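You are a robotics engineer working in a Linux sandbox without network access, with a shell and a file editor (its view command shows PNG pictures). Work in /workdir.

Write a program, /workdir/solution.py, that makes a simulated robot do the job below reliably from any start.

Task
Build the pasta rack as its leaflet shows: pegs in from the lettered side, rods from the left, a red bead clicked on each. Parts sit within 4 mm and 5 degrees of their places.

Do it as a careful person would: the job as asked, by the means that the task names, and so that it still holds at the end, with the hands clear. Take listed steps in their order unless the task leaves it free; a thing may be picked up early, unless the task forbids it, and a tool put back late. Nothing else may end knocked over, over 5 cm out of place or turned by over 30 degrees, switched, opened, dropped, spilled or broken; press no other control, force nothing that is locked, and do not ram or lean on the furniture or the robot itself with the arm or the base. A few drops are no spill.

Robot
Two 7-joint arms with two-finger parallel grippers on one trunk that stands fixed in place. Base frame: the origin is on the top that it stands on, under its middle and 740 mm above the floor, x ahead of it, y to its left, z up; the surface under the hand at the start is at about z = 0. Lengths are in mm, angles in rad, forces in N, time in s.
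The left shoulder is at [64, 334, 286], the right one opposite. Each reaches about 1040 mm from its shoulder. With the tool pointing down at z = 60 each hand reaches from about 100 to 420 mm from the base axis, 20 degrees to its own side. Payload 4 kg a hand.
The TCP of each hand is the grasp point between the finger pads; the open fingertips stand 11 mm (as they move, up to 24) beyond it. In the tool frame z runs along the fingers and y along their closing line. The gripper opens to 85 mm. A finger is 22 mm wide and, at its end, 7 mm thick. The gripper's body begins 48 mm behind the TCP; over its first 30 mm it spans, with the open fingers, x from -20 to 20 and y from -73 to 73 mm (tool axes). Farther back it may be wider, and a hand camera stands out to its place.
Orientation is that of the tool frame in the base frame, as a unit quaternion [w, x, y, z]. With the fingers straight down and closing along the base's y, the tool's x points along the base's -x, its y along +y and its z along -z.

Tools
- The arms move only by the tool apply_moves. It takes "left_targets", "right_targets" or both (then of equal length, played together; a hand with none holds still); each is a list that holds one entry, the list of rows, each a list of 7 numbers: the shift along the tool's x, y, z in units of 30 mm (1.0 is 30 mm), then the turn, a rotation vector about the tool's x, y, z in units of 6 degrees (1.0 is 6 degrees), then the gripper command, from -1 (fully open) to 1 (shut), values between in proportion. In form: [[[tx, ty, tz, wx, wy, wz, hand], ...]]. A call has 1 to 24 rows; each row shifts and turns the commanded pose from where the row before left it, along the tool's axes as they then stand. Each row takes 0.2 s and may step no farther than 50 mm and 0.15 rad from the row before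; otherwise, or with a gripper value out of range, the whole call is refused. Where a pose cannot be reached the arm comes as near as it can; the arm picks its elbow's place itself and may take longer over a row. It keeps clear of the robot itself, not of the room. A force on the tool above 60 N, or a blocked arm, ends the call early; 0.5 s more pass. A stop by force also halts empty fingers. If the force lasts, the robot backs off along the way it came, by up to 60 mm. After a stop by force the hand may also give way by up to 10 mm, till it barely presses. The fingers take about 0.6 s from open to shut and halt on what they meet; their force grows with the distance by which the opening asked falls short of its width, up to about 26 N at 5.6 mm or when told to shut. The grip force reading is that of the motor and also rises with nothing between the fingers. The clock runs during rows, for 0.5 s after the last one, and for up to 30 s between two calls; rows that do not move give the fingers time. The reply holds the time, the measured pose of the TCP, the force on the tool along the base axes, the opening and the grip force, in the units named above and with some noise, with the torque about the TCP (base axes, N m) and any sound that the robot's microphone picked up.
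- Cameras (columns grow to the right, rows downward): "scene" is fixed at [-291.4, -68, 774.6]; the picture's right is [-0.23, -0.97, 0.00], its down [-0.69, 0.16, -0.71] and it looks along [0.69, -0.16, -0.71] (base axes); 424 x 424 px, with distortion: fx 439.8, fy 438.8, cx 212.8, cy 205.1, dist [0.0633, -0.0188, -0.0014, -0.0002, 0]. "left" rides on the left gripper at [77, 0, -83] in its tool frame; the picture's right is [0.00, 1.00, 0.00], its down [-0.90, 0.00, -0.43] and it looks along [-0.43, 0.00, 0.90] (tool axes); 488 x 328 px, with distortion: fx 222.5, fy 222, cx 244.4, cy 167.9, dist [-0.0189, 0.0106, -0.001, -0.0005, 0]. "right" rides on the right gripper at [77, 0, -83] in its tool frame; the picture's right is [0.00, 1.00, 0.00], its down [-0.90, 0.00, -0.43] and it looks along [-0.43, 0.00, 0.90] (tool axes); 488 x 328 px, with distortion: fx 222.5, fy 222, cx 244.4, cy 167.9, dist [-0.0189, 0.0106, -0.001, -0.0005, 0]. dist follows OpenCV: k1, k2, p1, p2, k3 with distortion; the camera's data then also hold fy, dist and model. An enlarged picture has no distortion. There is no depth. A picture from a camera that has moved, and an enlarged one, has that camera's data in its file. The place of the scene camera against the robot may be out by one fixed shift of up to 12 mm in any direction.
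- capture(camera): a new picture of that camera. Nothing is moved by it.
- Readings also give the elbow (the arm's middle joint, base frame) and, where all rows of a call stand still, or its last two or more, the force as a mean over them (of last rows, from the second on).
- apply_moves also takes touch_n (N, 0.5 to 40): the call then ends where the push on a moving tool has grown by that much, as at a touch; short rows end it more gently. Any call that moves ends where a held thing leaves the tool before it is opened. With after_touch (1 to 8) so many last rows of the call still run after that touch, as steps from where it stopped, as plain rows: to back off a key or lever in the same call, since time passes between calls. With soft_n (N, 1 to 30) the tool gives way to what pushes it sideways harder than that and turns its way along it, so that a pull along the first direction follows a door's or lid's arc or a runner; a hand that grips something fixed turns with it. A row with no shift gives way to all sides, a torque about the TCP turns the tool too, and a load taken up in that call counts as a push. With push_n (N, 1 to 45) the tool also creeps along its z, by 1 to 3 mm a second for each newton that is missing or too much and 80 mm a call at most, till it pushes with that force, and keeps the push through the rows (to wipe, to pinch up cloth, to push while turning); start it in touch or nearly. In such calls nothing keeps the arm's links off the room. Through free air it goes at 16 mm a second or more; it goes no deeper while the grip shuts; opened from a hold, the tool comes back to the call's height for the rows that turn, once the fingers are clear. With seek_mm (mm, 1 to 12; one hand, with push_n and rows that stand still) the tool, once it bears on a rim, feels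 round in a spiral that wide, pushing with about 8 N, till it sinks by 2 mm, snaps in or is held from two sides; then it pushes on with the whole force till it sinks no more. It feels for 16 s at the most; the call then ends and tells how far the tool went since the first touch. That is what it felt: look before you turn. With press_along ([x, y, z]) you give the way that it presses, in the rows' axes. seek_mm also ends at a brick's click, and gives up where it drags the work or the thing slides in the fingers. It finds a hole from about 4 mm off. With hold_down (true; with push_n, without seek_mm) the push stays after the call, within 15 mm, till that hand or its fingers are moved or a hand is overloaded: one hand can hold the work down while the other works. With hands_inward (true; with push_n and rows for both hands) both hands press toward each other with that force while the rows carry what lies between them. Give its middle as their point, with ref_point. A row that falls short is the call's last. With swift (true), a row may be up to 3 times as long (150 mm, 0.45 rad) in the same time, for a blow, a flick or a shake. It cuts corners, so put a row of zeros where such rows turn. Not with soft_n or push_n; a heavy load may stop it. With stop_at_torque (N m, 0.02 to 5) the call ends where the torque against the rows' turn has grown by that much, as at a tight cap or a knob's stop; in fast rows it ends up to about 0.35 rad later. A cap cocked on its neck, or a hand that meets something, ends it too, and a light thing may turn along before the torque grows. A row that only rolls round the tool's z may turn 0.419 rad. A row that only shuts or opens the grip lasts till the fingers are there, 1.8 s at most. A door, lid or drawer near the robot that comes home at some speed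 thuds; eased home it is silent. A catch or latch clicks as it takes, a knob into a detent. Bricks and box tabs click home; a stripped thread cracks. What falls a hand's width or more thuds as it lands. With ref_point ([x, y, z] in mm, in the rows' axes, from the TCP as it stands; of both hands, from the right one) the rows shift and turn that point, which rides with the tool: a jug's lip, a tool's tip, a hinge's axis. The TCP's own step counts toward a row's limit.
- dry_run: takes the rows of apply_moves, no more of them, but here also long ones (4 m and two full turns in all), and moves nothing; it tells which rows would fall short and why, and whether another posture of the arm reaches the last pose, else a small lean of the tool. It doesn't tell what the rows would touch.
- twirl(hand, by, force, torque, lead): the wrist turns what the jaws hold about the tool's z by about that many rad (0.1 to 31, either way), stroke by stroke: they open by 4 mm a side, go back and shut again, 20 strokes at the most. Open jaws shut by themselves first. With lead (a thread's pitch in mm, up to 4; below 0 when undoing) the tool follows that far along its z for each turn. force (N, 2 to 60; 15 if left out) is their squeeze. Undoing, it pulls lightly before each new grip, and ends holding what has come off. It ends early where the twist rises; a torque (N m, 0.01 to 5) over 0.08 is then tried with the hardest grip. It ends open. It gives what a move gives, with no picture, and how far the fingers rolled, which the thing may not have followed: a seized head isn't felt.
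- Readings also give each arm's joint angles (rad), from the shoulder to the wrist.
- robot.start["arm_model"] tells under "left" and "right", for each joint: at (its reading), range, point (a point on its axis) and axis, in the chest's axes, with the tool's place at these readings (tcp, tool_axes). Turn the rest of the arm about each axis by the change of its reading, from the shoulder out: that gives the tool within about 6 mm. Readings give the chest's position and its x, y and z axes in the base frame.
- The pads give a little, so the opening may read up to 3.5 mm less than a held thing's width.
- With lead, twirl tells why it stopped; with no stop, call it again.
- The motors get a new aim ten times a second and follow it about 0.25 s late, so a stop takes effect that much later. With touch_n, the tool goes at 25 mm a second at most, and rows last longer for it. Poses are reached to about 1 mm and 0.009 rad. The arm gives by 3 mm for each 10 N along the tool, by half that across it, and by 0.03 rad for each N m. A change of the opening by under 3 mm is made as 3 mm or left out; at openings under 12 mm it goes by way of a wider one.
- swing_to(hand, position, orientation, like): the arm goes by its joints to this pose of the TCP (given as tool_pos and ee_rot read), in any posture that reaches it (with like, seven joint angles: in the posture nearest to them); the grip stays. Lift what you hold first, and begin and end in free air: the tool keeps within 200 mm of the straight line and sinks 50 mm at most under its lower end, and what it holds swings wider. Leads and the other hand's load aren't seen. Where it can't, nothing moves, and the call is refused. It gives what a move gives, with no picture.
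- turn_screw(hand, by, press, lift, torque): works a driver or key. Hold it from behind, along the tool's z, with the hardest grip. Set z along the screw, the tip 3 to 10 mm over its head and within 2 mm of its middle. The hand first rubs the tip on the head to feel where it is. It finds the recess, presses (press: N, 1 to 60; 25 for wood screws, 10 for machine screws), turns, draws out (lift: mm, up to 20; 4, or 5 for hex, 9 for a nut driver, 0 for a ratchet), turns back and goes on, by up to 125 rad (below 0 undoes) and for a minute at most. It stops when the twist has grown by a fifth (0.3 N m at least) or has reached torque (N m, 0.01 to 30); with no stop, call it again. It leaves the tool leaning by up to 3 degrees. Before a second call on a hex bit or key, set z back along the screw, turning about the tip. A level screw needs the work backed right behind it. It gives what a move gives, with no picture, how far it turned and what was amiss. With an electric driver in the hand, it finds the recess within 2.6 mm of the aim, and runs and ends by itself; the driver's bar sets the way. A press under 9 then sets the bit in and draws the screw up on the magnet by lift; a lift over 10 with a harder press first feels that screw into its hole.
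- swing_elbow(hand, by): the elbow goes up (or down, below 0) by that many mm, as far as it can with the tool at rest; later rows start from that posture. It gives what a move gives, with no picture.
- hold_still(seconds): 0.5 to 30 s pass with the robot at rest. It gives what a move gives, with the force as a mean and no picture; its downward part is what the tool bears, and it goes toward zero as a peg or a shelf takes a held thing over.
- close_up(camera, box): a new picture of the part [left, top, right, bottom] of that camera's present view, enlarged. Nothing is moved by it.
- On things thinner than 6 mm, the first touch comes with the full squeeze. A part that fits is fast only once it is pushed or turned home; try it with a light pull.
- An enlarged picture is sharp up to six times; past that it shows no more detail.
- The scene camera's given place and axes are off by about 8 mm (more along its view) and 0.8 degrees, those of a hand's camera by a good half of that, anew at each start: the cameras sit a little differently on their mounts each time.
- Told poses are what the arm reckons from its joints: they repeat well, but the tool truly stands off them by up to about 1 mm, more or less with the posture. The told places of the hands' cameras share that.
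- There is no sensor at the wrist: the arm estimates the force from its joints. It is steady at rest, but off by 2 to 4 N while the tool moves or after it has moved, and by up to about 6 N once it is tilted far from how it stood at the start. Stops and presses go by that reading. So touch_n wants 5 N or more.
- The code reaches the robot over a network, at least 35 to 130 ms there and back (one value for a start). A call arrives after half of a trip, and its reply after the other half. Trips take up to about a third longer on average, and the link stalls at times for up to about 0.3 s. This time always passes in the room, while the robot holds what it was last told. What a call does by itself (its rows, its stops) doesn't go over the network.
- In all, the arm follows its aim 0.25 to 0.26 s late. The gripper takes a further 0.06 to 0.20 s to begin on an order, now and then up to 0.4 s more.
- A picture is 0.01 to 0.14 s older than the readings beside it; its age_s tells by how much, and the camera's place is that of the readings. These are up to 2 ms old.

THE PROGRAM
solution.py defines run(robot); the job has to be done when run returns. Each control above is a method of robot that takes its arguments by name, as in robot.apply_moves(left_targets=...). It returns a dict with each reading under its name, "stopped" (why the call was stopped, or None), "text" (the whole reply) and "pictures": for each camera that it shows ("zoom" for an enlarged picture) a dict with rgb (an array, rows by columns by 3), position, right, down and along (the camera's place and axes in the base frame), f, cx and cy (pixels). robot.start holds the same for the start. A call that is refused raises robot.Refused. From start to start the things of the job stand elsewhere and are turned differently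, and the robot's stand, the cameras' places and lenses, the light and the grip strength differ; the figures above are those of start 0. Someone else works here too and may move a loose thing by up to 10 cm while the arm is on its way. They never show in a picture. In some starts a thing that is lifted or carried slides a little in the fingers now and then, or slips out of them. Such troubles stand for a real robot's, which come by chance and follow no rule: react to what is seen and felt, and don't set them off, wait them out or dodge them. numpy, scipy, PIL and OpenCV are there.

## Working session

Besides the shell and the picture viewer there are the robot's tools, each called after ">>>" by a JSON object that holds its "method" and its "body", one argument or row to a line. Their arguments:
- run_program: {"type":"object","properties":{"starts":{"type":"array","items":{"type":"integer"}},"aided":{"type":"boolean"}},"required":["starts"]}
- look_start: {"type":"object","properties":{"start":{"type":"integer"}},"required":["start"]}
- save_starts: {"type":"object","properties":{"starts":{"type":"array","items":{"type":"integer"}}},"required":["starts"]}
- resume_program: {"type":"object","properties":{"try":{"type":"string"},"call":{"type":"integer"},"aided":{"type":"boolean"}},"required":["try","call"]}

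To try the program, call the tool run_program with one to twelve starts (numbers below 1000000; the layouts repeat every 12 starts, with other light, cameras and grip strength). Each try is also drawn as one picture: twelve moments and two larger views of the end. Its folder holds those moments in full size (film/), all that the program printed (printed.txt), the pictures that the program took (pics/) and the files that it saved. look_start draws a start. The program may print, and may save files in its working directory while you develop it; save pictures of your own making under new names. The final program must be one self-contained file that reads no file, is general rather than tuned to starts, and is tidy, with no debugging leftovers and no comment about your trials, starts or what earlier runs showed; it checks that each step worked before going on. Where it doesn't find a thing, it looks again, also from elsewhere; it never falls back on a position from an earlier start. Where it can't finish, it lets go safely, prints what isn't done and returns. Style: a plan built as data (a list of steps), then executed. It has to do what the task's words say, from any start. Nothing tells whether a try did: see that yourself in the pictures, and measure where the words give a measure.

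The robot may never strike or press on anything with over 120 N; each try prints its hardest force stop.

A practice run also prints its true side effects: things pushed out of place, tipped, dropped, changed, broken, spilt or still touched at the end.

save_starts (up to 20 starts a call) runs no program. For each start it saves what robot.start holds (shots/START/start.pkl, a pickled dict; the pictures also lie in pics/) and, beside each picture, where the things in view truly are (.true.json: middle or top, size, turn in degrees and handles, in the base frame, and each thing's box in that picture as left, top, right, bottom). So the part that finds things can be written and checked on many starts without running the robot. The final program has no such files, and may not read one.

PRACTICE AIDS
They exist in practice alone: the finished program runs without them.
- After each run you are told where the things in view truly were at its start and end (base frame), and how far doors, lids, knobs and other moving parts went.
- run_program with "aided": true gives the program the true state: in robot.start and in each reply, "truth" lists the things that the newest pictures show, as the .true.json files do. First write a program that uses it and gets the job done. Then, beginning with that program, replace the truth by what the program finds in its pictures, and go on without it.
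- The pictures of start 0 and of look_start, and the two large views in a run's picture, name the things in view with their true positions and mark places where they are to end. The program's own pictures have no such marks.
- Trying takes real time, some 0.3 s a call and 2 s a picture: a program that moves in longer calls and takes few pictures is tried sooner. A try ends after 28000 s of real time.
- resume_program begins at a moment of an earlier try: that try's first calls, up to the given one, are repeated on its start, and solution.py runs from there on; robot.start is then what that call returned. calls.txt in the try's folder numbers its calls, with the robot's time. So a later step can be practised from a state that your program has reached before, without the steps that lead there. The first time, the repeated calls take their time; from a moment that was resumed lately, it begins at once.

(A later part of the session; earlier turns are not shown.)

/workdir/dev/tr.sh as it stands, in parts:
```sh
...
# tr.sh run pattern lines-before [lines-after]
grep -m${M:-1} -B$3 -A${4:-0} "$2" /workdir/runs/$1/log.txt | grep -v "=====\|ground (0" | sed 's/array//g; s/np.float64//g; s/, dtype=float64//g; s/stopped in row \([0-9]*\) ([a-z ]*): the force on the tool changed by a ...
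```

```bash
cd /workdir && awk '/STEP bead 1/{f=1} /STEP bead 4/{f=0} f' runs/053_start123/log.txt | grep -v "cand\|^  [+-]\|astray" | sed 's/np.float64//g; s/array//g; s/  */ /g' | cut -c1-150 | grep "STEP\|bar\|backed\|press\|other\|eased\|set \|foot\|seated" | head -90
```

```text
#681 STEP bead 1 click 1026.0
#684 seated rod 1 (True, ([ 0.02, -0.98, -1.29, -0.48, -0.34, -0.02]), ([-0.32, -2.25, -2.87, -0. , -0.25, -0.02]))
#700 measure foot sup 0.92 0.76 n 220 [-0.87 0.02 0. -0. -0. 0.44] 
#706 measure bar sup 0.98 0.96 n 169 [-0.09 2.9 -0.96 -0.31 -0.06 -0.95] 
#708 backed t=1066.5 pos [301.5 315.6 263.4] F [ 1.6 -4. 4.4] open 0.0 27.2 | None | []
#709 measure bar sup 0.97 0.92 n 132 [ 2.26 2.56 -0.73 0.02 0.18 0.14] 
#711 measure bar sup 0.99 0.98 n 137 [ 0.07 0.92 -1.19 -0.01 0.51 -1.24] 
#713 set 4.4 of 16.8 t=1072.2 pos [308.5 -13.3 265.9] F [-0.9 -6.5 0.9] open 21.6 33.6 | stopped in row 10 (right hand): the force on the tool changed
#714 press 4.5 t=1073.2 pos [308.2 -13.4 266.8] F [ 0.4 -6.8 0.5] open 21.6 33.9 | None | []
#714 other t=1073.2 pos [301.4 317.2 263.4] F [ 1.6 -1. 3.5] open 0.0 24.3 | None | []
#715 press 3.6 t=1074.2 pos [308.2 -12.5 266. ] F [ -0.3 -12.1 1.3] open 21.6 34.1 | None | []
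#715 other t=1074.2 pos [301.6 317.9 263.1] F [1.4 1.5 6.6] open 0.0 24.3 | None | []
#716 press 4.1 t=1075.2 pos [308.5 -13. 265.7] F [ 0.5 -14.4 2.6] open 21.6 34.0 | None | []
#716 other t=1075.2 pos [302.3 316.6 262.9] F [1.1 5.9 4.3] open 0.0 24.2 | None | []
#717 press 3.2 t=1076.2 pos [308.7 -12. 265.5] F [ 0.3 -16.9 3.4] open 21.6 33.6 | None | ['heard: snap']
#717 other t=1076.2 pos [302.3 316.7 263. ] F [0.8 8.5 5.1] open 0.0 23.2 | None | ['heard: snap']
#718 eased 3.2 t=1077.4 pos [307.1 -12.1 266. ] F [-0.6 -2.9 4.6] open 21.6 34.0 | None | []
#722 seated bead 1 (True, ([-1.53, 2.2 , 2. , -0.01, 0.01, -0. ]), ([-2.61, 1.14, 0.15, -0.34, -0.07, -0. ]))
#722 STEP bead 2 click 1081.1
#723 seated rod 2 (True, ([-0.61, 0.3 , -2.97, 0.11, -0.57, 0.01]), ([-1.3 , -2.24, -0.59, -0.21, -0.66, 0.01]))
#740 measure foot sup 0.93 0.90 n 202 [-0.62 -1.57 0. -0. 0. 0.01] 
#744 measure bar sup 0.98 0.95 n 197 [-1.71 3.08 -0.84 -0.21 -0.12 0.97] 
#746 backed t=1113.3 pos [344.3 314.6 263.2] F [ 2.4 -2.3 4.4] open 0.0 24.1 | None | []
#747 measure bar sup 0.97 0.95 n 164 [ 1.59 3.1 -0.73 -0.05 0.42 0.72] 
#749 measure bar sup 0.94 0.64 n 112 [ 1.47 1.09 -0.87 -0.32 -0.09 -0.42] 
#752 set 2.6 of 13.9 t=1119.8 pos [350.5 -15.5 263.8] F [-1.1 -5.5 2.8] open 21.6 33.8 | None | []
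#753 press 2.4 t=1120.8 pos [351.1 -15.4 263.8] F [-0.6 -8.8 4.4] open 21.6 34.1 | None | []
#753 other t=1120.8 pos [344.6 314.7 263.3] F [1.3 2.8 5.2] open 0.0 23.9 | None | []
#754 press 2.1 t=1121.8 pos [351.4 -15.1 263.6] F [ -0.6 -10.9 3.9] open 21.6 33.9 | None | []
#754 other t=1121.8 pos [345.1 314.9 263.3] F [1.2 5. 6.3] open 0.0 24.0 | None | []
#755 press 2.1 t=1122.7 pos [352. -15.1 263.2] F [ -0.4 -14.1 3.3] open 21.6 33.9 | None | []
#755 other t=1122.7 pos [345. 314.8 263.1] F [1. 7.8 6.7] open 0.0 24.0 | None | []
#756 press 1.9 t=1123.8 pos [352.6 -14.9 263.7] F [ -0.6 -18.6 3.6] open 21.6 33.6 | None | []
#756 other t=1123.8 pos [344.9 314.7 262.8] F [ 0.6 12.2 7.2] open 0.0 23.6 | None | []
#757 press 0.6 t=1124.8 pos [352.5 -13.6 263.7] F [ -0.8 -19.2 4.2] open 21.6 33.7 | None | ['heard: snap']
#757 other t=1124.8 pos [345.4 314.2 262.6] F [ 0. 12.9 8.1] open 0.0 23.4 | None | ['heard: snap']
#758 eased 0.4 t=1126.0 pos [350.9 -13.4 263.8] F [-0.6 -3.2 1. ] open 21.6 33.0 | None | []
#762 seated bead 2 (True, ([-0.86, -1.79, -0.44, 0.03, -0.09, -0. ]), ([-1.51, -2.76, 0.73, -0.4 , -0.11, 0. ]))
#762 STEP bead 3 click 1130.0
#763 seated rod 3 (True, ([-0.38, -0.37, -1.52, 0.42, 0.03, 0. ]), ([-1. , -3.3 , 0.07, -0.01, -0.03, 0. ]))
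#780 measure foot sup 0.78 0.70 n 419 [0.35 1.74 0. 0. 0. 0.03] 
#784 measure bar sup 0.94 0.93 n 193 [ 0.59 3.2 -0.9 -0.1 -0.01 0.44] 
#786 backed t=1164.7 pos [389.2 316.7 262.8] F [ 2.1 -4.4 4.5] open 0.0 27.1 | None | []
#787 measure bar sup 0.96 0.93 n 184 [ 2.39 3.04 -0.83 -0.08 0.27 0.55] 
#789 measure bar sup 0.93 0.86 n 213 [ 0. 0.66 -1.23 -0.26 0.43 -0.44] 
#792 set 2.7 of 15.0 t=1171.0 pos [392.5 -12.6 265.4] F [ 2.2 -3.5 3.1] open 22.1 33.2 | None | []
#793 press 2.8 t=1172.1 pos [393.7 -12.7 265.4] F [ 0.4 -6.9 2.6] open 22.1 33.8 | None | []
#793 other t=1172.1 pos [389.3 316.6 262.7] F [ 2.2 -2.2 5.5] open 0.0 23.7 | None | []
#794 press 2.0 t=1173.0 pos [394.2 -11.9 264.7] F [ -0.3 -10.4 4. ] open 22.1 33.8 | None | []
#794 other t=1173.0 pos [389.6 317.1 262.7] F [2.1 1.8 4.6] open 0.0 23.7 | None | []
#795 press 2.1 t=1174.0 pos [394.6 -12.1 264.7] F [ -0.8 -13.8 3.3] open 22.1 33.6 | None | []
#795 other t=1174.0 pos [390.1 317. 262.6] F [1.9 4.2 6.1] open 0.0 24.3 | None | []
#796 press 1.6 t=1175.0 pos [395.1 -11.6 264.7] F [ -1.2 -17.1 3.8] open 22.1 33.7 | None | []
#796 other t=1175.0 pos [390.2 317.1 262.5] F [1.8 7.4 7. ] open 0.0 24.3 | None | []
#797 press 1.4 t=1176.1 pos [395.5 -11.4 264.3] F [ -2.9 -19.7 3.7] open 22.1 33.2 | None | ['heard: snap']
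#797 other t=1176.1 pos [390.3 316.1 263. ] F [ 2.2 10.2 6.4] open 0.0 24.2 | None | ['heard: snap']
#798 eased 1.2 t=1177.3 pos [392.9 -11.2 264.7] F [-0.5 -5.2 1.9] open 22.1 33.8 | None | []
#802 seated bead 3 (True, ([-1.28, 0.48, 0.55, -0.04, -0.03, -0. ]), ([-2.45, -0.02, 0.55, -0.57, -0.12, 0. ]))
```

```bash
cd /workdir && cat src/f_plan.py
```

```text
# ------------------------------------------------------------------ the plan

Step = namedtuple("Step", "name kind action seat way depth mates", defaults=(None, None, None, ()))
ROD_FIRST, ROD_LEAD, BAR_Z = 122.0, 62.0, SOCKET_FLOOR + POST_LENGTH - BAR_SINK
BARS = "left cross bar", "right cross bar"


def leaflet_steps():
    """The steps in the leaflet's order.

    Each gives a part's seat in the foot's frame, its way in (in its own frame), how far that goes,
    and the parts that it goes onto. A rod is threaded halfway, and fed home with a new grip.
    """
    sides = ("left", -SOCKET_X), ("right", SOCKET_X)
    rod_z, face = BAR_Z + BAR_HOLE_Z, SOCKET_X + BAR_SIDE
    steps = [Step(side + " post", "post", "sink", shift(x, 0, SOCKET_FLOOR), -Z, SOCKET_TOP - SOCKET_FLOOR, ("foot",)) for side, x in sides]
    steps += [Step(side + " peg", "peg", "pin", facing((x, -SOCKET_SIDE, PEG_Z), Y, Z), Z, PEG_SHANK, ("foot", side + " post"))
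              for side, x in sides]
    steps += [Step(side + " cross bar", "bar", "sink", shift(x, 0, BAR_Z), -Z, BAR_SINK, (side + " post",)) for side, x in sides]
    for n, y in enumerate(BAR_HOLES, 1):
        home = facing((-face, y, rod_z), X, Z)
        steps += [Step("rod %d" % n, "rod", "thread", home @ shift(z=ROD_FIRST - ROD_SHAFT), Z, ROD_FIRST, BARS),
                  Step("rod %d" % n, "rod", "feed", home, Z, ROD_SHAFT - 2 * SOCKET_X, BARS[1:])]
    steps += [Step("bead %d" % n, "bead", "click", facing((ROD_SHAFT - face - BEAD_SINK, y, rod_z), X, Z), -Z, BEAD_SINK, ("rod %d" % n,))
              for n, y in enumerate(BAR_HOLES, 1)]
    return steps


FITTINGS = leaflet_steps()
PLAN = [Step("look at the table", None, "survey"), Step("foot", "foot", "stand"), *FITTINGS, Step("last look", None, "true_up")]


# ------------------------------------------------------------------ grasps

Grasp = namedtuple("Grasp", "G width opening tilt cost")
Grip = namedtuple("Grip", "closing width depth points")

GRIPS = {"foot": [Grip(X, 42, 16, [(x, 0, 39) for x in (-SOCKET_X, SOCKET_X)])],
         "post": [Grip(closing, width, 12, [(0, 0, z) for z in (100, 75, 130, 165, 45, 195)]) for closing, width in ((Y, 30), (X, 18))],
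         "bar": [Grip(X, 28, 14, [(0, y, 30) for y in (0, -12, 12)]), Grip(Z, 43, 12, [(0, y, 21.5) for y in (-45, 45)])],
         "peg": [Grip(Y, 16, 6, [(0, 0, -14)])],
         "rod": [Grip(Y, 10, 9, [(0, 0, z) for z in (124, 165, 22, 240)])],
         "bead": [Grip(Y, 22, 9, [(0, 0, 12)]), Grip(Z, 21, 9, [(0, 0, 10.5)])]}
SYMMETRY = {"foot": 1, "post": 2, "bar": 2, "peg": 18, "rod": 18, "bead": 18}
RESTING = {"foot": pose(), "post": facing((0, 0, 9), X, Z), "bar": pose(), "bead": pose(),
           "peg": facing((0, 0, 8), X, Z), "rod": facing((0, 0, 10), X, Z)}
TILTS = (0, 15, -15, 27, -27, 38, -38, 47, -47, 55, -55)
BEST_TILT = {"post": 45, "peg": 30, "bar": 15, "rod": 55, "bead": 0}
GAPE, HEAD_ROOM, ROD_DIP = 12.0, 1.5, 1.06
STANDOFF = {"post": 12.0, "peg": 8.0, "bar": 12.0, "rod": 9.0, "bead": 30.0}
LANDMARKS = {"post": [(0, 0, -30)], "bar": [(0, -105, BAR_HEIGHT), (0, 105, BAR_HEIGHT)], "bead": [(0, 0, -28)],
             "peg": [(0, 0, PEG_SHANK + 8), (0, 0, PEG_SHANK - 10), (0, -35, 8), (0, 35, 8)],
             "rod": [(0, -20, ROD_SHAFT + 8), (0, 0, ROD_SHAFT), (0, 20, ROD_SHAFT + 8)]}


def alike(kind, T):
    """The poses in which a part is just as it is in T."""
    return [T @ turn(Z, 360 * k / SYMMETRY[kind]) for k in range(SYMMETRY[kind])]


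def can_roll(kind, T):
    return SYMMETRY[kind] > 2 and abs(T[2, 2]) < 0.5


def squared(kind, T):
    """T, or for a round part that lies on its side the like pose whose x points up."""
    return facing(T[:3, 3], T[:3, 2], Z) if can_roll(kind, T) else T


def leaning(point, down, toward, tilt, camera, depth, width):
    """The tool's pose with its fingers leaning from down to toward and pinching the point.

    Their lowest corner lies depth beyond the point; camera tells on which side that is.
    """
    sine, cosine, sign = np.sin(np.radians(abs(tilt))), np.cos(np.radians(tilt)), np.sign(tilt) or 1
    z, x = cosine * down + sign * sine * toward, cosine * toward - sign * sine * down
    behind = depth * sine / cosine
    ahead = min(depth * cosine / max(sine, 1e-6), 22 / cosine - behind)
    corner = np.array(point, float) + depth * down - sign * (ahead - behind) / 2 * toward
    return facing(corner + sign * 11 * x - tip_reach(width) * z, z, camera * x)


def grasps(kind, T, roll=0):
    """The ways to take a part that rests at T, with the tool's pose in the part's squared frame, rolled about its z."""
    T, middle, found = squared(kind, T), Thing(kind, pose()).middle, []
    up = np.round(T[2, :3])
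    for closing, width, depth, points in GRIPS[kind]:
        if closing @ up != 0:
            continue
        balls, boxes = hand_balls(width + GAPE), placed_boxes(SHAPES[kind], pose())
        lowest = 2 + (width / 2 + GAPE / 2 + 5) * np.sin(np.radians(abs(roll)))
        for point, tilt, camera in itertools.product(points, TILTS, (1, -1)):
            G = leaning(point, -up, np.cross(up, closing), tilt, camera, min(depth, carry(T, point)[2] - lowest), width)
            if point[2] < 0:
                G = moved(G, -max(carry(G, balls[:, :3])[balls[:, 3] < 4, 2].max() + 3.8 + HEAD_ROOM, 0) * Z)
            if min(box_gaps(box, carry(G, balls[:, :3]), balls[:, 3]).min() for box in boxes) > 1:
                cost = np.linalg.norm((point - middle) * (1 - up ** 2)) / 100 + abs(roll) / 8
                found.append(Grasp(turn(Z, roll) @ G, width, width + GAPE, abs(tilt), cost))
    return found


def shy(kind, T, grasp):
    """A grasp that needs less room beside the part: it opens less, and takes a flat-sided part by its upper half."""
    rise = 0 if SHAPES[kind].rounds else 7
    return grasp._replace(G=moved(grasp.G, rise * np.round(T[2, :3])), opening=grasp.width + GAPE * 2 / 3, cost=grasp.cost + 1.5)


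def manner(hand, grasp):
    """What tells one way to hold a part from another, however that is spun."""
    return hand, grasp.width, *np.round(grasp.G[2] * (10, 10, 10, 0.1))


def tippings(kind, T):
    """Grasps that lean so that a part can be set down a quarter turn on, each with a pose in which it then rests."""
    up, (middle, half), found = np.round(squared(kind, T)[2, :3]), SHAPES[kind].boxes[0], []
    for (closing, width, depth, _), side, camera in itertools.product(GRIPS[kind], (1, -1), (1, -1)):
        if closing @ up == 0:
            down = side * np.cross(up, closing)
            z, rest = unit(down - up), inv(facing((0, 0, 0), -down, closing))
            beyond = min(depth, (half[closing == 0].min() - 1.5) * np.sqrt(2) - 11)
            G = facing(middle + (beyond - tip_reach(width)) * z, z, camera * np.cross(closing, z))
            found += [(Grasp(G, width, width + GAPE, 45, 0), rest)] * np.allclose(rest, squared(kind, rest))
    return found


def lift(thing):
    """The way up from the table for a thing; it slants outward where the trunk overhangs that or the fingers on it."""
    balls = np.vstack([filling_balls((thing, thing.T)), (*thing.middle, 40)])
    overhung = ball_gaps(balls[:, :3] * (1, 1, 0), balls[:, 3], TRUNK[:6] * (1, 1, 0, 1)).min() < 8
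    return 70 * Z + 25 * overhung * unit(thing.middle * (1, 1, 0))


def tool_path(step, seat, G):
    """The tool's poses from before the entry to the seat, and back off the seated part."""
    before = seat @ pose(-step.way * (step.depth + STANDOFF[step.kind] + 20))
    return [before @ G, seat @ G, seat @ G @ shift(z=-45)]


class Planner:
    """Chooses hands, grasps and places for the rig, and shuns the manners in which the present step has failed."""

    def __init__(self, rig):
        self.rig, self.failed = rig, []

    def in_sight(self, hand, kind, grasp):
        """Whether the hand's camera sees what it must while it fits a part held like that."""
        load = (Thing(kind, pose()), inv(grasp.G)) if kind == "post" else None
        shows = self.rig.would_see(hand, carry(inv(grasp.G), LANDMARKS[kind]), grasp.width, load)
        return shows.any() if kind == "bar" else shows.all()

    def bar_shown(self, hand, foot, tools, width):
        """For each of the tool's poses, what share of the right cross bar's outer face the hand's camera sees."""
        face = carry(foot, [(SOCKET_X + BAR_SIDE, y, BAR_Z + z) for y in range(-100, 101, 25) for z in (0, BAR_HEIGHT)])
        return self.rig.would_see(hand, np.vstack([carry(inv(T), face) for T in tools]), width).reshape(len(tools), -1).mean(1)

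    def fittings(self, step, target, rest, things):
        """Likely ways to fit a part that rests like that: (cost, hand, grasp, seat), best first."""
        found, seats = [], alike(step.kind, target)
        for hand in HANDS:
            if step.kind == "bead" and not self.pressing(other(hand), target @ shift(z=BEAD_SINK - ROD_SHAFT - ROD_HEAD), things):
                continue
            spaces = {}
            for grasp in grasps(step.kind, rest):
                if not self.in_sight(hand, step.kind, grasp):
                    continue
                paths = np.array([tool_path(step, seat, grasp.G) for seat in seats])
                stretch = self.rig.arms[hand].stretch(paths).max(1)
                good = np.nonzero((stretch < 1) & (paths[:, 0, 2, 2] < 0.3))[0]
                if len(good):
                    if grasp.width not in spaces:
                        spaces[grasp.width] = self.rig.space(hand, grasp.width + GAPE / 2, things=things)
                    room = spaces[grasp.width].tool_clearance(paths[good].reshape(-1, 4, 4)).reshape(-1, 3).min(1)
                    cost = stretch[good] + np.maximum(8 - room, 0) / 8 + abs(grasp.tilt - BEST_TILT[step.kind]) / 25
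                    cost += grasp.cost / 2 + (1 + paths[good, 0, 2, 2]) / 2 + self.failed.count(manner(hand, grasp))
                    if step.kind == "bead":
                        shown = self.bar_shown(hand, target @ inv(step.seat), paths[good, 0], grasp.width)
                        cost, room = cost + 3 * np.maximum(0.5 - shown, 0), room * (shown > 0.2)
                    found += [(c, hand, grasp, seats[k]) for c, k, r in zip(cost, good, room) if r > 0.5]
        return sorted(found, key=lambda entry: entry[0])

    def fit_way(self, step, hand, grasp, seat, things, rack, partner=NO_BALLS, since=None):
        load = (Thing(step.kind, seat), inv(grasp.G))
        path = tool_path(step, seat, grasp.G)
        way = self.rig.way(hand, path[:2], self.rig.space(hand, grasp.width, load, things, rack, partner), since=since)
        bare = self.rig.space(hand, grasp.width + GAPE / 2, things=things, partner=partner)
        return way and self.rig.way(hand, path[1:], bare, way.trail[-1:]) and way

    def pick_way(self, hand, thing, T, grasp, things):
        """The way down to a thing that lies at T and up again with it."""
        at = T @ grasp.G
        space = self.rig.space(hand, grasp.opening, things=[t for t in things if t is not thing], partner=self.rig.fixed(hand))
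        if self.rig.arms[hand].stretch(at) < 1 and space.tool_clearance([at])[0] > 0:
            for back in (-at[:3, 2] * 55 + 25 * Z, 70 * Z):
                way = self.rig.way(hand, [moved(at, back), at, moved(at, lift(Thing(thing.kind, T)))], space)
                if way:
                    return way
        return None

    def lies(self, thing):
        square = squared(thing.kind, thing.T)
        return [T for T in alike(thing.kind, square) if T[2, :3] @ square[2, :3] > 0.999]

    def direct(self, step, target, thing, things, rack, tries=4):
        """The best way to take the thing from where it lies straight to its seat: (cost, pick, its pose, grasp), or None."""
        things, found, picks = [t for t in things if t is not thing], [], {}
        options = [(cost + self.rig.arms[hand].stretch(T @ grasp.G), hand, grasp, seat, k, T)
                   for cost, hand, grasp, seat in self.fittings(step, target, thing.T, things)
                   for k, T in enumerate(self.lies(thing))]
        failed = set()
        for cost, hand, grasp, seat, k, T in sorted(options, key=lambda option: option[0]):
            if (hand, id(grasp), id(seat)) in failed:
                continue
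            if (hand, id(grasp), k) not in picks:
                picks[hand, id(grasp), k] = self.pick_way(hand, thing, T, grasp, things)
            pick = picks[hand, id(grasp), k]
            way = pick and self.fit_way(step, hand, grasp, seat, things, rack, self.rig.fixed(hand), pick.trail[-1])
            if way:
                spun = inv(target) @ seat
                found.append((cost + (pick.cost + way.cost) / 2, pick, T @ inv(spun), grasp._replace(G=spun @ grasp.G)))
            elif pick:
                failed.add((hand, id(grasp), id(seat)))
            if len(found) == tries:
                break
        return min(found, key=lambda entry: entry[0], default=None)

    def feeding(self, rod, target, things):
        """The way to grip a half threaded rod near its tip and feed it home, with the grasp; or None."""
        rig, ways = self.rig, []
        things = [t for t in things if t is not rod]
        for hand, tilt, roll in itertools.product(HANDS, (42, 35, 27), (0, 12, -12)):
            grasp = Grasp(turn(Z, roll) @ leaning((0, 0, ROD_SHAFT - ROD_LEAD), -X, Z, tilt, 1, 9, 10), 10, 10 + GAPE, tilt, 0)
            at, home = rod.T @ grasp.G, target @ grasp.G
            space = rig.space(hand, grasp.opening, things=things, partner=rig.fixed(hand))
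            way = rig.way(hand, [moved(at, 55 * Z), at, home, moved(home, 55 * Z)], space)
            ways += [(way.cost + abs(roll) / 12 + (42 - tilt) / 15, way, grasp)] if way else []
        return min(ways, key=lambda entry: entry[0])[1:] if ways else None

    def pressing(self, hand, end, things, avoid=NO_BALLS, leans=(0, 25, 40, 55), lead_in=((0, 0, -35),)):
        """The way for shut fingertips to press on a part's end, along the z of its pose, by some shifts from there; or None."""
        rig, shifts = self.rig, np.array([*lead_in, (0, 0, -3)]) @ end[:3, :3].T
        things = [t for t in things if t.kind != "rod" or np.linalg.norm(carry(t.T, -ROD_HEAD * Z) - end[:3, 3]) > 20]
        space = rig.space(hand, 0, things=things, partner=np.vstack([rig.fixed(hand), avoid]))
        leans = [(lean, roll) for lean in sorted({*leans, *np.negative(leans)}) for roll in range(0, 360, 20)]
        poses = np.array([end @ turn(Z, roll) @ shift(z=-3.8) @ turn(Y, lean) @ shift(7.5 * np.sign(lean), 0, 3.5 - tip_reach(0))
                          for lean, roll in leans])
        stretch = np.maximum(*(rig.arms[hand].stretch(pose(by) @ poses) for by in shifts[[0, -1]]))
        costs, ways = stretch + np.abs(leans)[:, 0] / 80 + (1 + poses[:, 2, 2]) / 2, []
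        for k in np.argsort(costs):
            path = [moved(poses[k], by) for by in shifts]
            if stretch[k] < 1 and rig.would_see(hand, carry(inv(path[0]) @ end, [(0, 0, 0), (0, 0, 15)]), 0).all():
                way = rig.way(hand, path, space)
                ways += [way._replace(poses=[*path[:-1], poses[k]], cost=way.cost + 2 * costs[k])] if way else []
            if len(ways) == 4:
                break
        return min(ways, key=lambda way: way.cost, default=None)

    def nudging(self, bar, side, y):
        """The way for shut fingertips to dip in between two rods and push a cross bar outward, to that side; or None."""
        end = bar.T @ facing((-side * BAR_SIDE, y, BAR_HEIGHT - 6), side * X, Z)
        ways = (self.pressing(hand, end, self.rig.things, leans=(60, 75, 88), lead_in=((40, 0, -8), (0, 0, -8))) for hand in HANDS)
        return min(filter(None, ways), key=lambda way: way.cost, default=None)

    def dragging(self, rack, T):
        """The way to grip a post low down and slide the rack till its foot stands at T: (way, post, grasp), or None."""
        rig, change, found = self.rig, T @ inv(rack[0].T), []
        others = [thing for thing in rig.things if thing not in rack]
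        then = others + [Thing(part.kind, change @ part.T) for part in rack]
        for post, hand in itertools.product((part for part in rack if part.kind == "post"), HANDS):
            for grasp, spin in itertools.product(grasps("post", pose()), alike("post", pose())):
                grasp = grasp._replace(G=spin @ grasp.G)
                at, to = post.T @ grasp.G, change @ post.T @ grasp.G
                if grasp.G[2, 3] > 120 or rig.arms[hand].stretch(np.array([at, to])).max() > 1:
                    continue
                changes = np.array([glide(at, to, share) @ inv(at) for share in np.linspace(0, 1, 8)])
                gaps = np.min([self.gaps(part, changes @ part.T, others) for part in rack if part.kind in ("foot", "bar")], 0)
                if gaps.min() < min(gaps[0] - 3, 5):
                    continue
                way = first = rig.way(hand, [at @ shift(z=-55), at], rig.space(hand, grasp.opening))
                for poses, things in (([at, to], others), ([to, to @ shift(z=-55)], then)):
                    way = way and rig.way(hand, poses, rig.space(hand, grasp.opening, things=things), way.trail[-1:])
                found += [(first.cost + way.cost + grasp.G[2, 3] / 100 - grasp.width / 12, first, post, grasp)] if way else []
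        return min(found, key=lambda entry: entry[0])[1:] if found else None

    def picks(self, thing, things, count=6, choices=None):
        """For each hand, some of the plainest ways to pick a thing up: (cost, way, pose, grasp)."""
        found, rolls = [], (0, 12, -12) if can_roll(thing.kind, thing.T) else (0,)
        if not choices:
            choices = [grasp for roll in rolls for grasp in grasps(thing.kind, thing.T, roll)]
            choices += [grasp._replace(G=shift(y=y) @ grasp.G, cost=abs(y) / 15) for grasp in choices
                        if thing.kind == "bar" and grasp.cost < 0.1 for y in (-45, 45, -70, 70)]
            choices += [shy(thing.kind, thing.T, grasp) for grasp in choices if grasp.tilt < 30 and thing.kind != "foot"]
        for hand in HANDS:
            options = [(self.rig.arms[hand].stretch(T @ grasp.G) + grasp.tilt / 40 + grasp.cost, T, grasp)
                       for grasp in choices for T in self.lies(thing)[::3]]
            ways = ((cost, self.pick_way(hand, thing, T, grasp, things), T, grasp)
                    for cost, T, grasp in sorted(options, key=lambda option: option[0]))
            found += itertools.islice(((cost + way.cost / 2, way, T, grasp) for cost, way, T, grasp in ways if way), count)
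        return sorted(found, key=lambda entry: entry[0])

    def gaps(self, thing, poses, things):
        """How far the thing, at each pose, would be from the things, the robot's stands and the table's edges."""
        balls = filling_balls((thing, pose()))
        centres, radii = balls[:, :3] @ poses[:, :3, :3].transpose(0, 2, 1) + poses[:, None, :3, 3], balls[:, 3]
        gaps = [box_gaps(box, centres, radii) for box in boxes_of(t for t in things if t is not thing)]
        gaps += [np.linalg.norm(centres[..., :2] - ball[:2], axis=-1) - ball[3] - radii - 15
                 for ball in (*TRUNK[:6], *(arm.column[0] for arm in self.rig.arms.values()))]
        gaps += [offset - centres @ normal - radii - 25 for normal, offset in self.rig.walls + self.rig.edges]
        return np.min(gaps, axis=0).min(1)

    def put_way(self, hand, thing, T, grasp, things):
        """The way to set a thing down at T, or just above that if the fingertips would touch the table first."""
        at, others, balls = T @ grasp.G, [t for t in things if t is not thing], hand_balls(grasp.opening)
        at, partner = moved(at, np.clip((balls[:, 3] - carry(at, balls[:, :3])[:, 2]).max(), 0, 4) * Z), self.rig.fixed(hand)
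        way = self.rig.way(hand, [moved(at, 70 * Z), at], self.rig.space(hand, grasp.opening, things=others, partner=partner))
        laden = self.rig.space(hand, grasp.width, (thing, inv(grasp.G)), others, partner=partner)
        return way if way and laden.clearance(way.trail[:1])[0] > 0 else None

    def spots(self, thing, T, keep_clear):
        """Free places on the table for a thing that rests as it does at T, and a cost for each."""
        if thing.kind == "rod":
            T = turn(unit(np.cross(Z, T[:3, 2])), ROD_DIP + np.degrees(np.arcsin(T[2, 2]))) @ T
        rest = moved(T, -np.r_[Thing(thing.kind, T).middle[:2], Thing(thing.kind, T).bottom])
        poses = np.array([on_table(x, y, yaw) @ rest for x in range(60, 760, 45) for y in range(-720, 721, 45)
                          for yaw in range(0, 360, 30)])
        gaps = self.gaps(thing, poses, self.rig.things + keep_clear)
        return poses[gaps > 25], np.maximum(70 - gaps[gaps > 25], 0) / 45

    def detour(self, thing, keep_clear, finals=None, suits=lambda T: True, picks=None, rest=None):
        """A way to set the thing down where it suits: (pick, its pose, grasp, new pose), or None.

        finals lists the (hand, grasp) by which it should be easy to take from there; rest tells how it is to lie, if not as now.
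        """
        options = []
        for cost, pick, T, grasp in picks or self.picks(thing, self.rig.things):
            poses, costs = self.spots(thing, T if rest is None else rest, keep_clear)
            stretch = self.rig.arms[pick.hand].stretch(poses @ grasp.G)
            onward = np.min([self.rig.arms[hand].stretch(poses @ final.G) for hand, final in finals], 0) if finals else 0 * stretch
            costs = cost + costs + 2 * stretch + 2 * onward + np.linalg.norm(poses[:, :3, 3] - T[:3, 3], axis=1) / 500
            costs += 0.3 * (1 - (poses[:, :3, :3] * T[:3, :3]).sum((1, 2)) / 3) + self.rig.random.random(len(poses)) * 0.3
            good = np.nonzero((stretch < 1) & (onward < 1))[0]
            options += [(costs[k], pick, T, grasp, poses[k]) for k in good[np.argsort(costs[good])[:25]]]
        for cost, pick, T, grasp, spot in sorted(options, key=lambda option: option[0])[:80]:
            if self.put_way(pick.hand, thing, spot, grasp, self.rig.things) and suits(spot):
                return pick, T, grasp, spot
        return None

    def staging(self, step, target, thing, things, rack, keep_clear, picks=None, rest=None):
        """A detour after which the thing can go straight to its seat, among the things that will be there then."""
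        others = [t for t in things if t is not thing]
        fittings = self.fittings(step, target, thing.T if rest is None else rest, others)
        finals = list({id(grasp): (hand, grasp) for _, hand, grasp, _ in fittings}.values())
        return finals and self.detour(thing, keep_clear, finals, lambda T: self.direct(step, target, Thing(thing.kind, T), others, rack, 1),
                                      picks, rest)


# ------------------------------------------------------------------ choosing where to build

def site(foot, margin=0):
    """The room on the table that the foot and the work on its pegs need."""
    shape = Shape().bulk((0, 0, 30), (300 + 2 * margin, 130 + 2 * margin, 60))
    for x in (-SOCKET_X, SOCKET_X):
        shape.bulk((x, -95, 30), (50 + 2 * margin, 70 + 2 * margin, 60))
    return Thing("site", foot, shape)


def rack_before(step, foot):
    """The rack as it should stand on a foot at that pose when a step begins."""
    earlier = itertools.takewhile(lambda s: s is not step, FITTINGS)
    return {"foot": Thing("foot", foot), **{s.name: Thing(s.kind, foot @ s.seat) for s in earlier}}


class Rehearsal:
    """Plays the job through in thought, to find a place for the foot at which all steps can be done."""

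    def __init__(self, planner, foot):
        self.planner, self.rig, self.foot = planner, planner.rig, foot
        self.fixed = [thing for thing in self.rig.things if thing.kind in ("leaflet", "rest")]
        self.parts = [thing for thing in self.rig.things if thing is not foot and thing not in self.fixed]

    def stage(self, step, T, parts):
        """The things on the table and the rack's parts when a step begins, with those of the loose parts that are still left."""
        rack = rack_before(step, T)
        later = {s.kind for s in FITTINGS if s.name not in rack}
        return self.fixed + list(rack.values()) + [part for part in parts if part.kind in later], list(rack.values())

    def uncovered(self, T):
        return [part for part in self.parts if overlap(part, site(T)) < -10]

    def feasible(self, step, T):
        """Whether the step can be done at all with the foot at T."""
        target, (things, rack) = T @ step.seat, self.stage(step, T, [])
        if step.action == "feed":
            return bool(self.planner.feeding(rack[-1], target, things))
        return any(self.planner.fit_way(step, hand, grasp, seat, things, rack)
                   for _, hand, grasp, seat in self.planner.fittings(step, target, RESTING[step.kind], things)[:60])

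    def effort(self, T):
        """A cost for doing the job with the foot at T, which counts the parts that must be moved or regripped."""
        total, spare = 0, self.uncovered(T)
        for kind in STANDOFF:
            steps = [step for step in FITTINGS if step.kind == kind and step.action != "feed"]
            for step, part in itertools.zip_longest(steps, [part for part in spare if part.kind == kind]):
                found = part and self.planner.direct(step, T @ step.seat, part, *self.stage(step, T, spare), 1)
                total += min(found[0], 7) if found else 10
        return total

    def ways_to_move(self, T, picks):
        things, rack = self.stage(FITTINGS[0], T, self.uncovered(T))
        return [(cost + put.cost / 2, pick, lie, grasp) for cost, pick, lie, grasp in picks
                for put in [self.planner.put_way(pick.hand, rack[0], T, grasp, things)] if put]

    def clearing(self, T):
        """The next part that is in the way of a rack at T, or would be shut in by it, with a detour for it; or None."""
        spare = self.uncovered(T)
        for part in self.parts:
            step = [step for step in FITTINGS if step.kind == part.kind and step.action != "feed"][-1]
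            things, rack = self.stage(step, T, spare)
            looming = self.fixed + rack + [Thing(t.kind, moved(t.T, 25 * Z)) for t in rack if t.kind == "bar"]
            if part not in spare or not self.planner.picks(part, looming, 1):
                detour = self.planner.staging(step, T @ step.seat, part, things, rack, [site(T, 50)]) or self.planner.detour(part, [site(T, 80)])
                if detour:
                    return part, detour
        return None

    def places(self):
        """Free places for the foot, first those across the robot's front that cover few parts and turn their left to the rods."""
        poses = np.array([on_table(x, y, yaw) for x in range(180, 520, 30) for y in range(-330, 331, 30) for yaw in range(0, 360, 10)
                          if abs(np.cos(np.radians(yaw))) < 0.8])
        stays = self.fixed + [part for part in self.parts if part.kind == "rod"]
        poses = poses[self.planner.gaps(site(pose()), poses, stays) > 20]
        rods = np.mean([part.middle for part in self.parts if part.kind == "rod"], 0)
        costs = 6 * poses[:, 0, 0] ** 2 + ((poses[:, :2, 3] - (340, 0)) ** 2 / (120 ** 2, 220 ** 2)).sum(1)
        costs += np.linalg.norm(poses[:, :3, 3] - 300 * poses[:, :3, 0] - rods, axis=1) / 300
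        for part in self.parts:
            points = (inv(poses)[:, None] @ np.insert(carry(part.T, corners(part.shape)), 3, 1, 1)[..., None])[..., :2, 0]
            costs += 0.5 * ((points.min(1) < (160, 75)) & (points.max(1) > (-160, -110))).all(1)
        while np.isfinite(costs.min()):
            T = poses[costs.argmin()]
            costs[costs.argmin()] = np.inf
            costs += 1.5 * np.exp(-((poses[:, :2, 3] - T[:2, 3]) ** 2).sum(1) / 50 ** 2 - ((poses[:, :2, 0] - T[:2, 0]) ** 2).sum(1) / 0.25 ** 2)
            yield T

    def best_place(self):
        """Where the foot should stand; the steps must stay feasible if it creeps a little from there."""
        picks, found, hardest = self.planner.picks(self.foot, self.fixed, 12), [], list(FITTINGS[::-1])
        for count, T in enumerate(itertools.chain([self.foot.T], itertools.islice(self.places(), 400))):
            if len(found) >= 5 or found and count > 80:
                break
            if count and not self.ways_to_move(T, picks):
                continue
            for creep in ((0, 0, 0), (8, 8, 1.5), (-8, -8, -1.5)):
                failed = next((k for k, step in enumerate(hardest) if not self.feasible(step, T @ on_table(*creep))), None)
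                if failed is not None:
                    hardest.insert(0, hardest.pop(failed))
                    break
            if failed is None or any(creep):
                found.append((self.effort(T) + (T[1, 3] / 130) ** 2 + 6 * (count > 0) + 20 * (failed is not None), T))
            note("site", (count, untwist(T)[[0, 1, 5]].round(), hardest[0].name if failed is not None else "", creep, found[-1][0] if found and found[-1][1] is T else None, len(self.parts) - len(self.uncovered(T))))
        return min(found, key=lambda entry: entry[0])[1] if found else None
```

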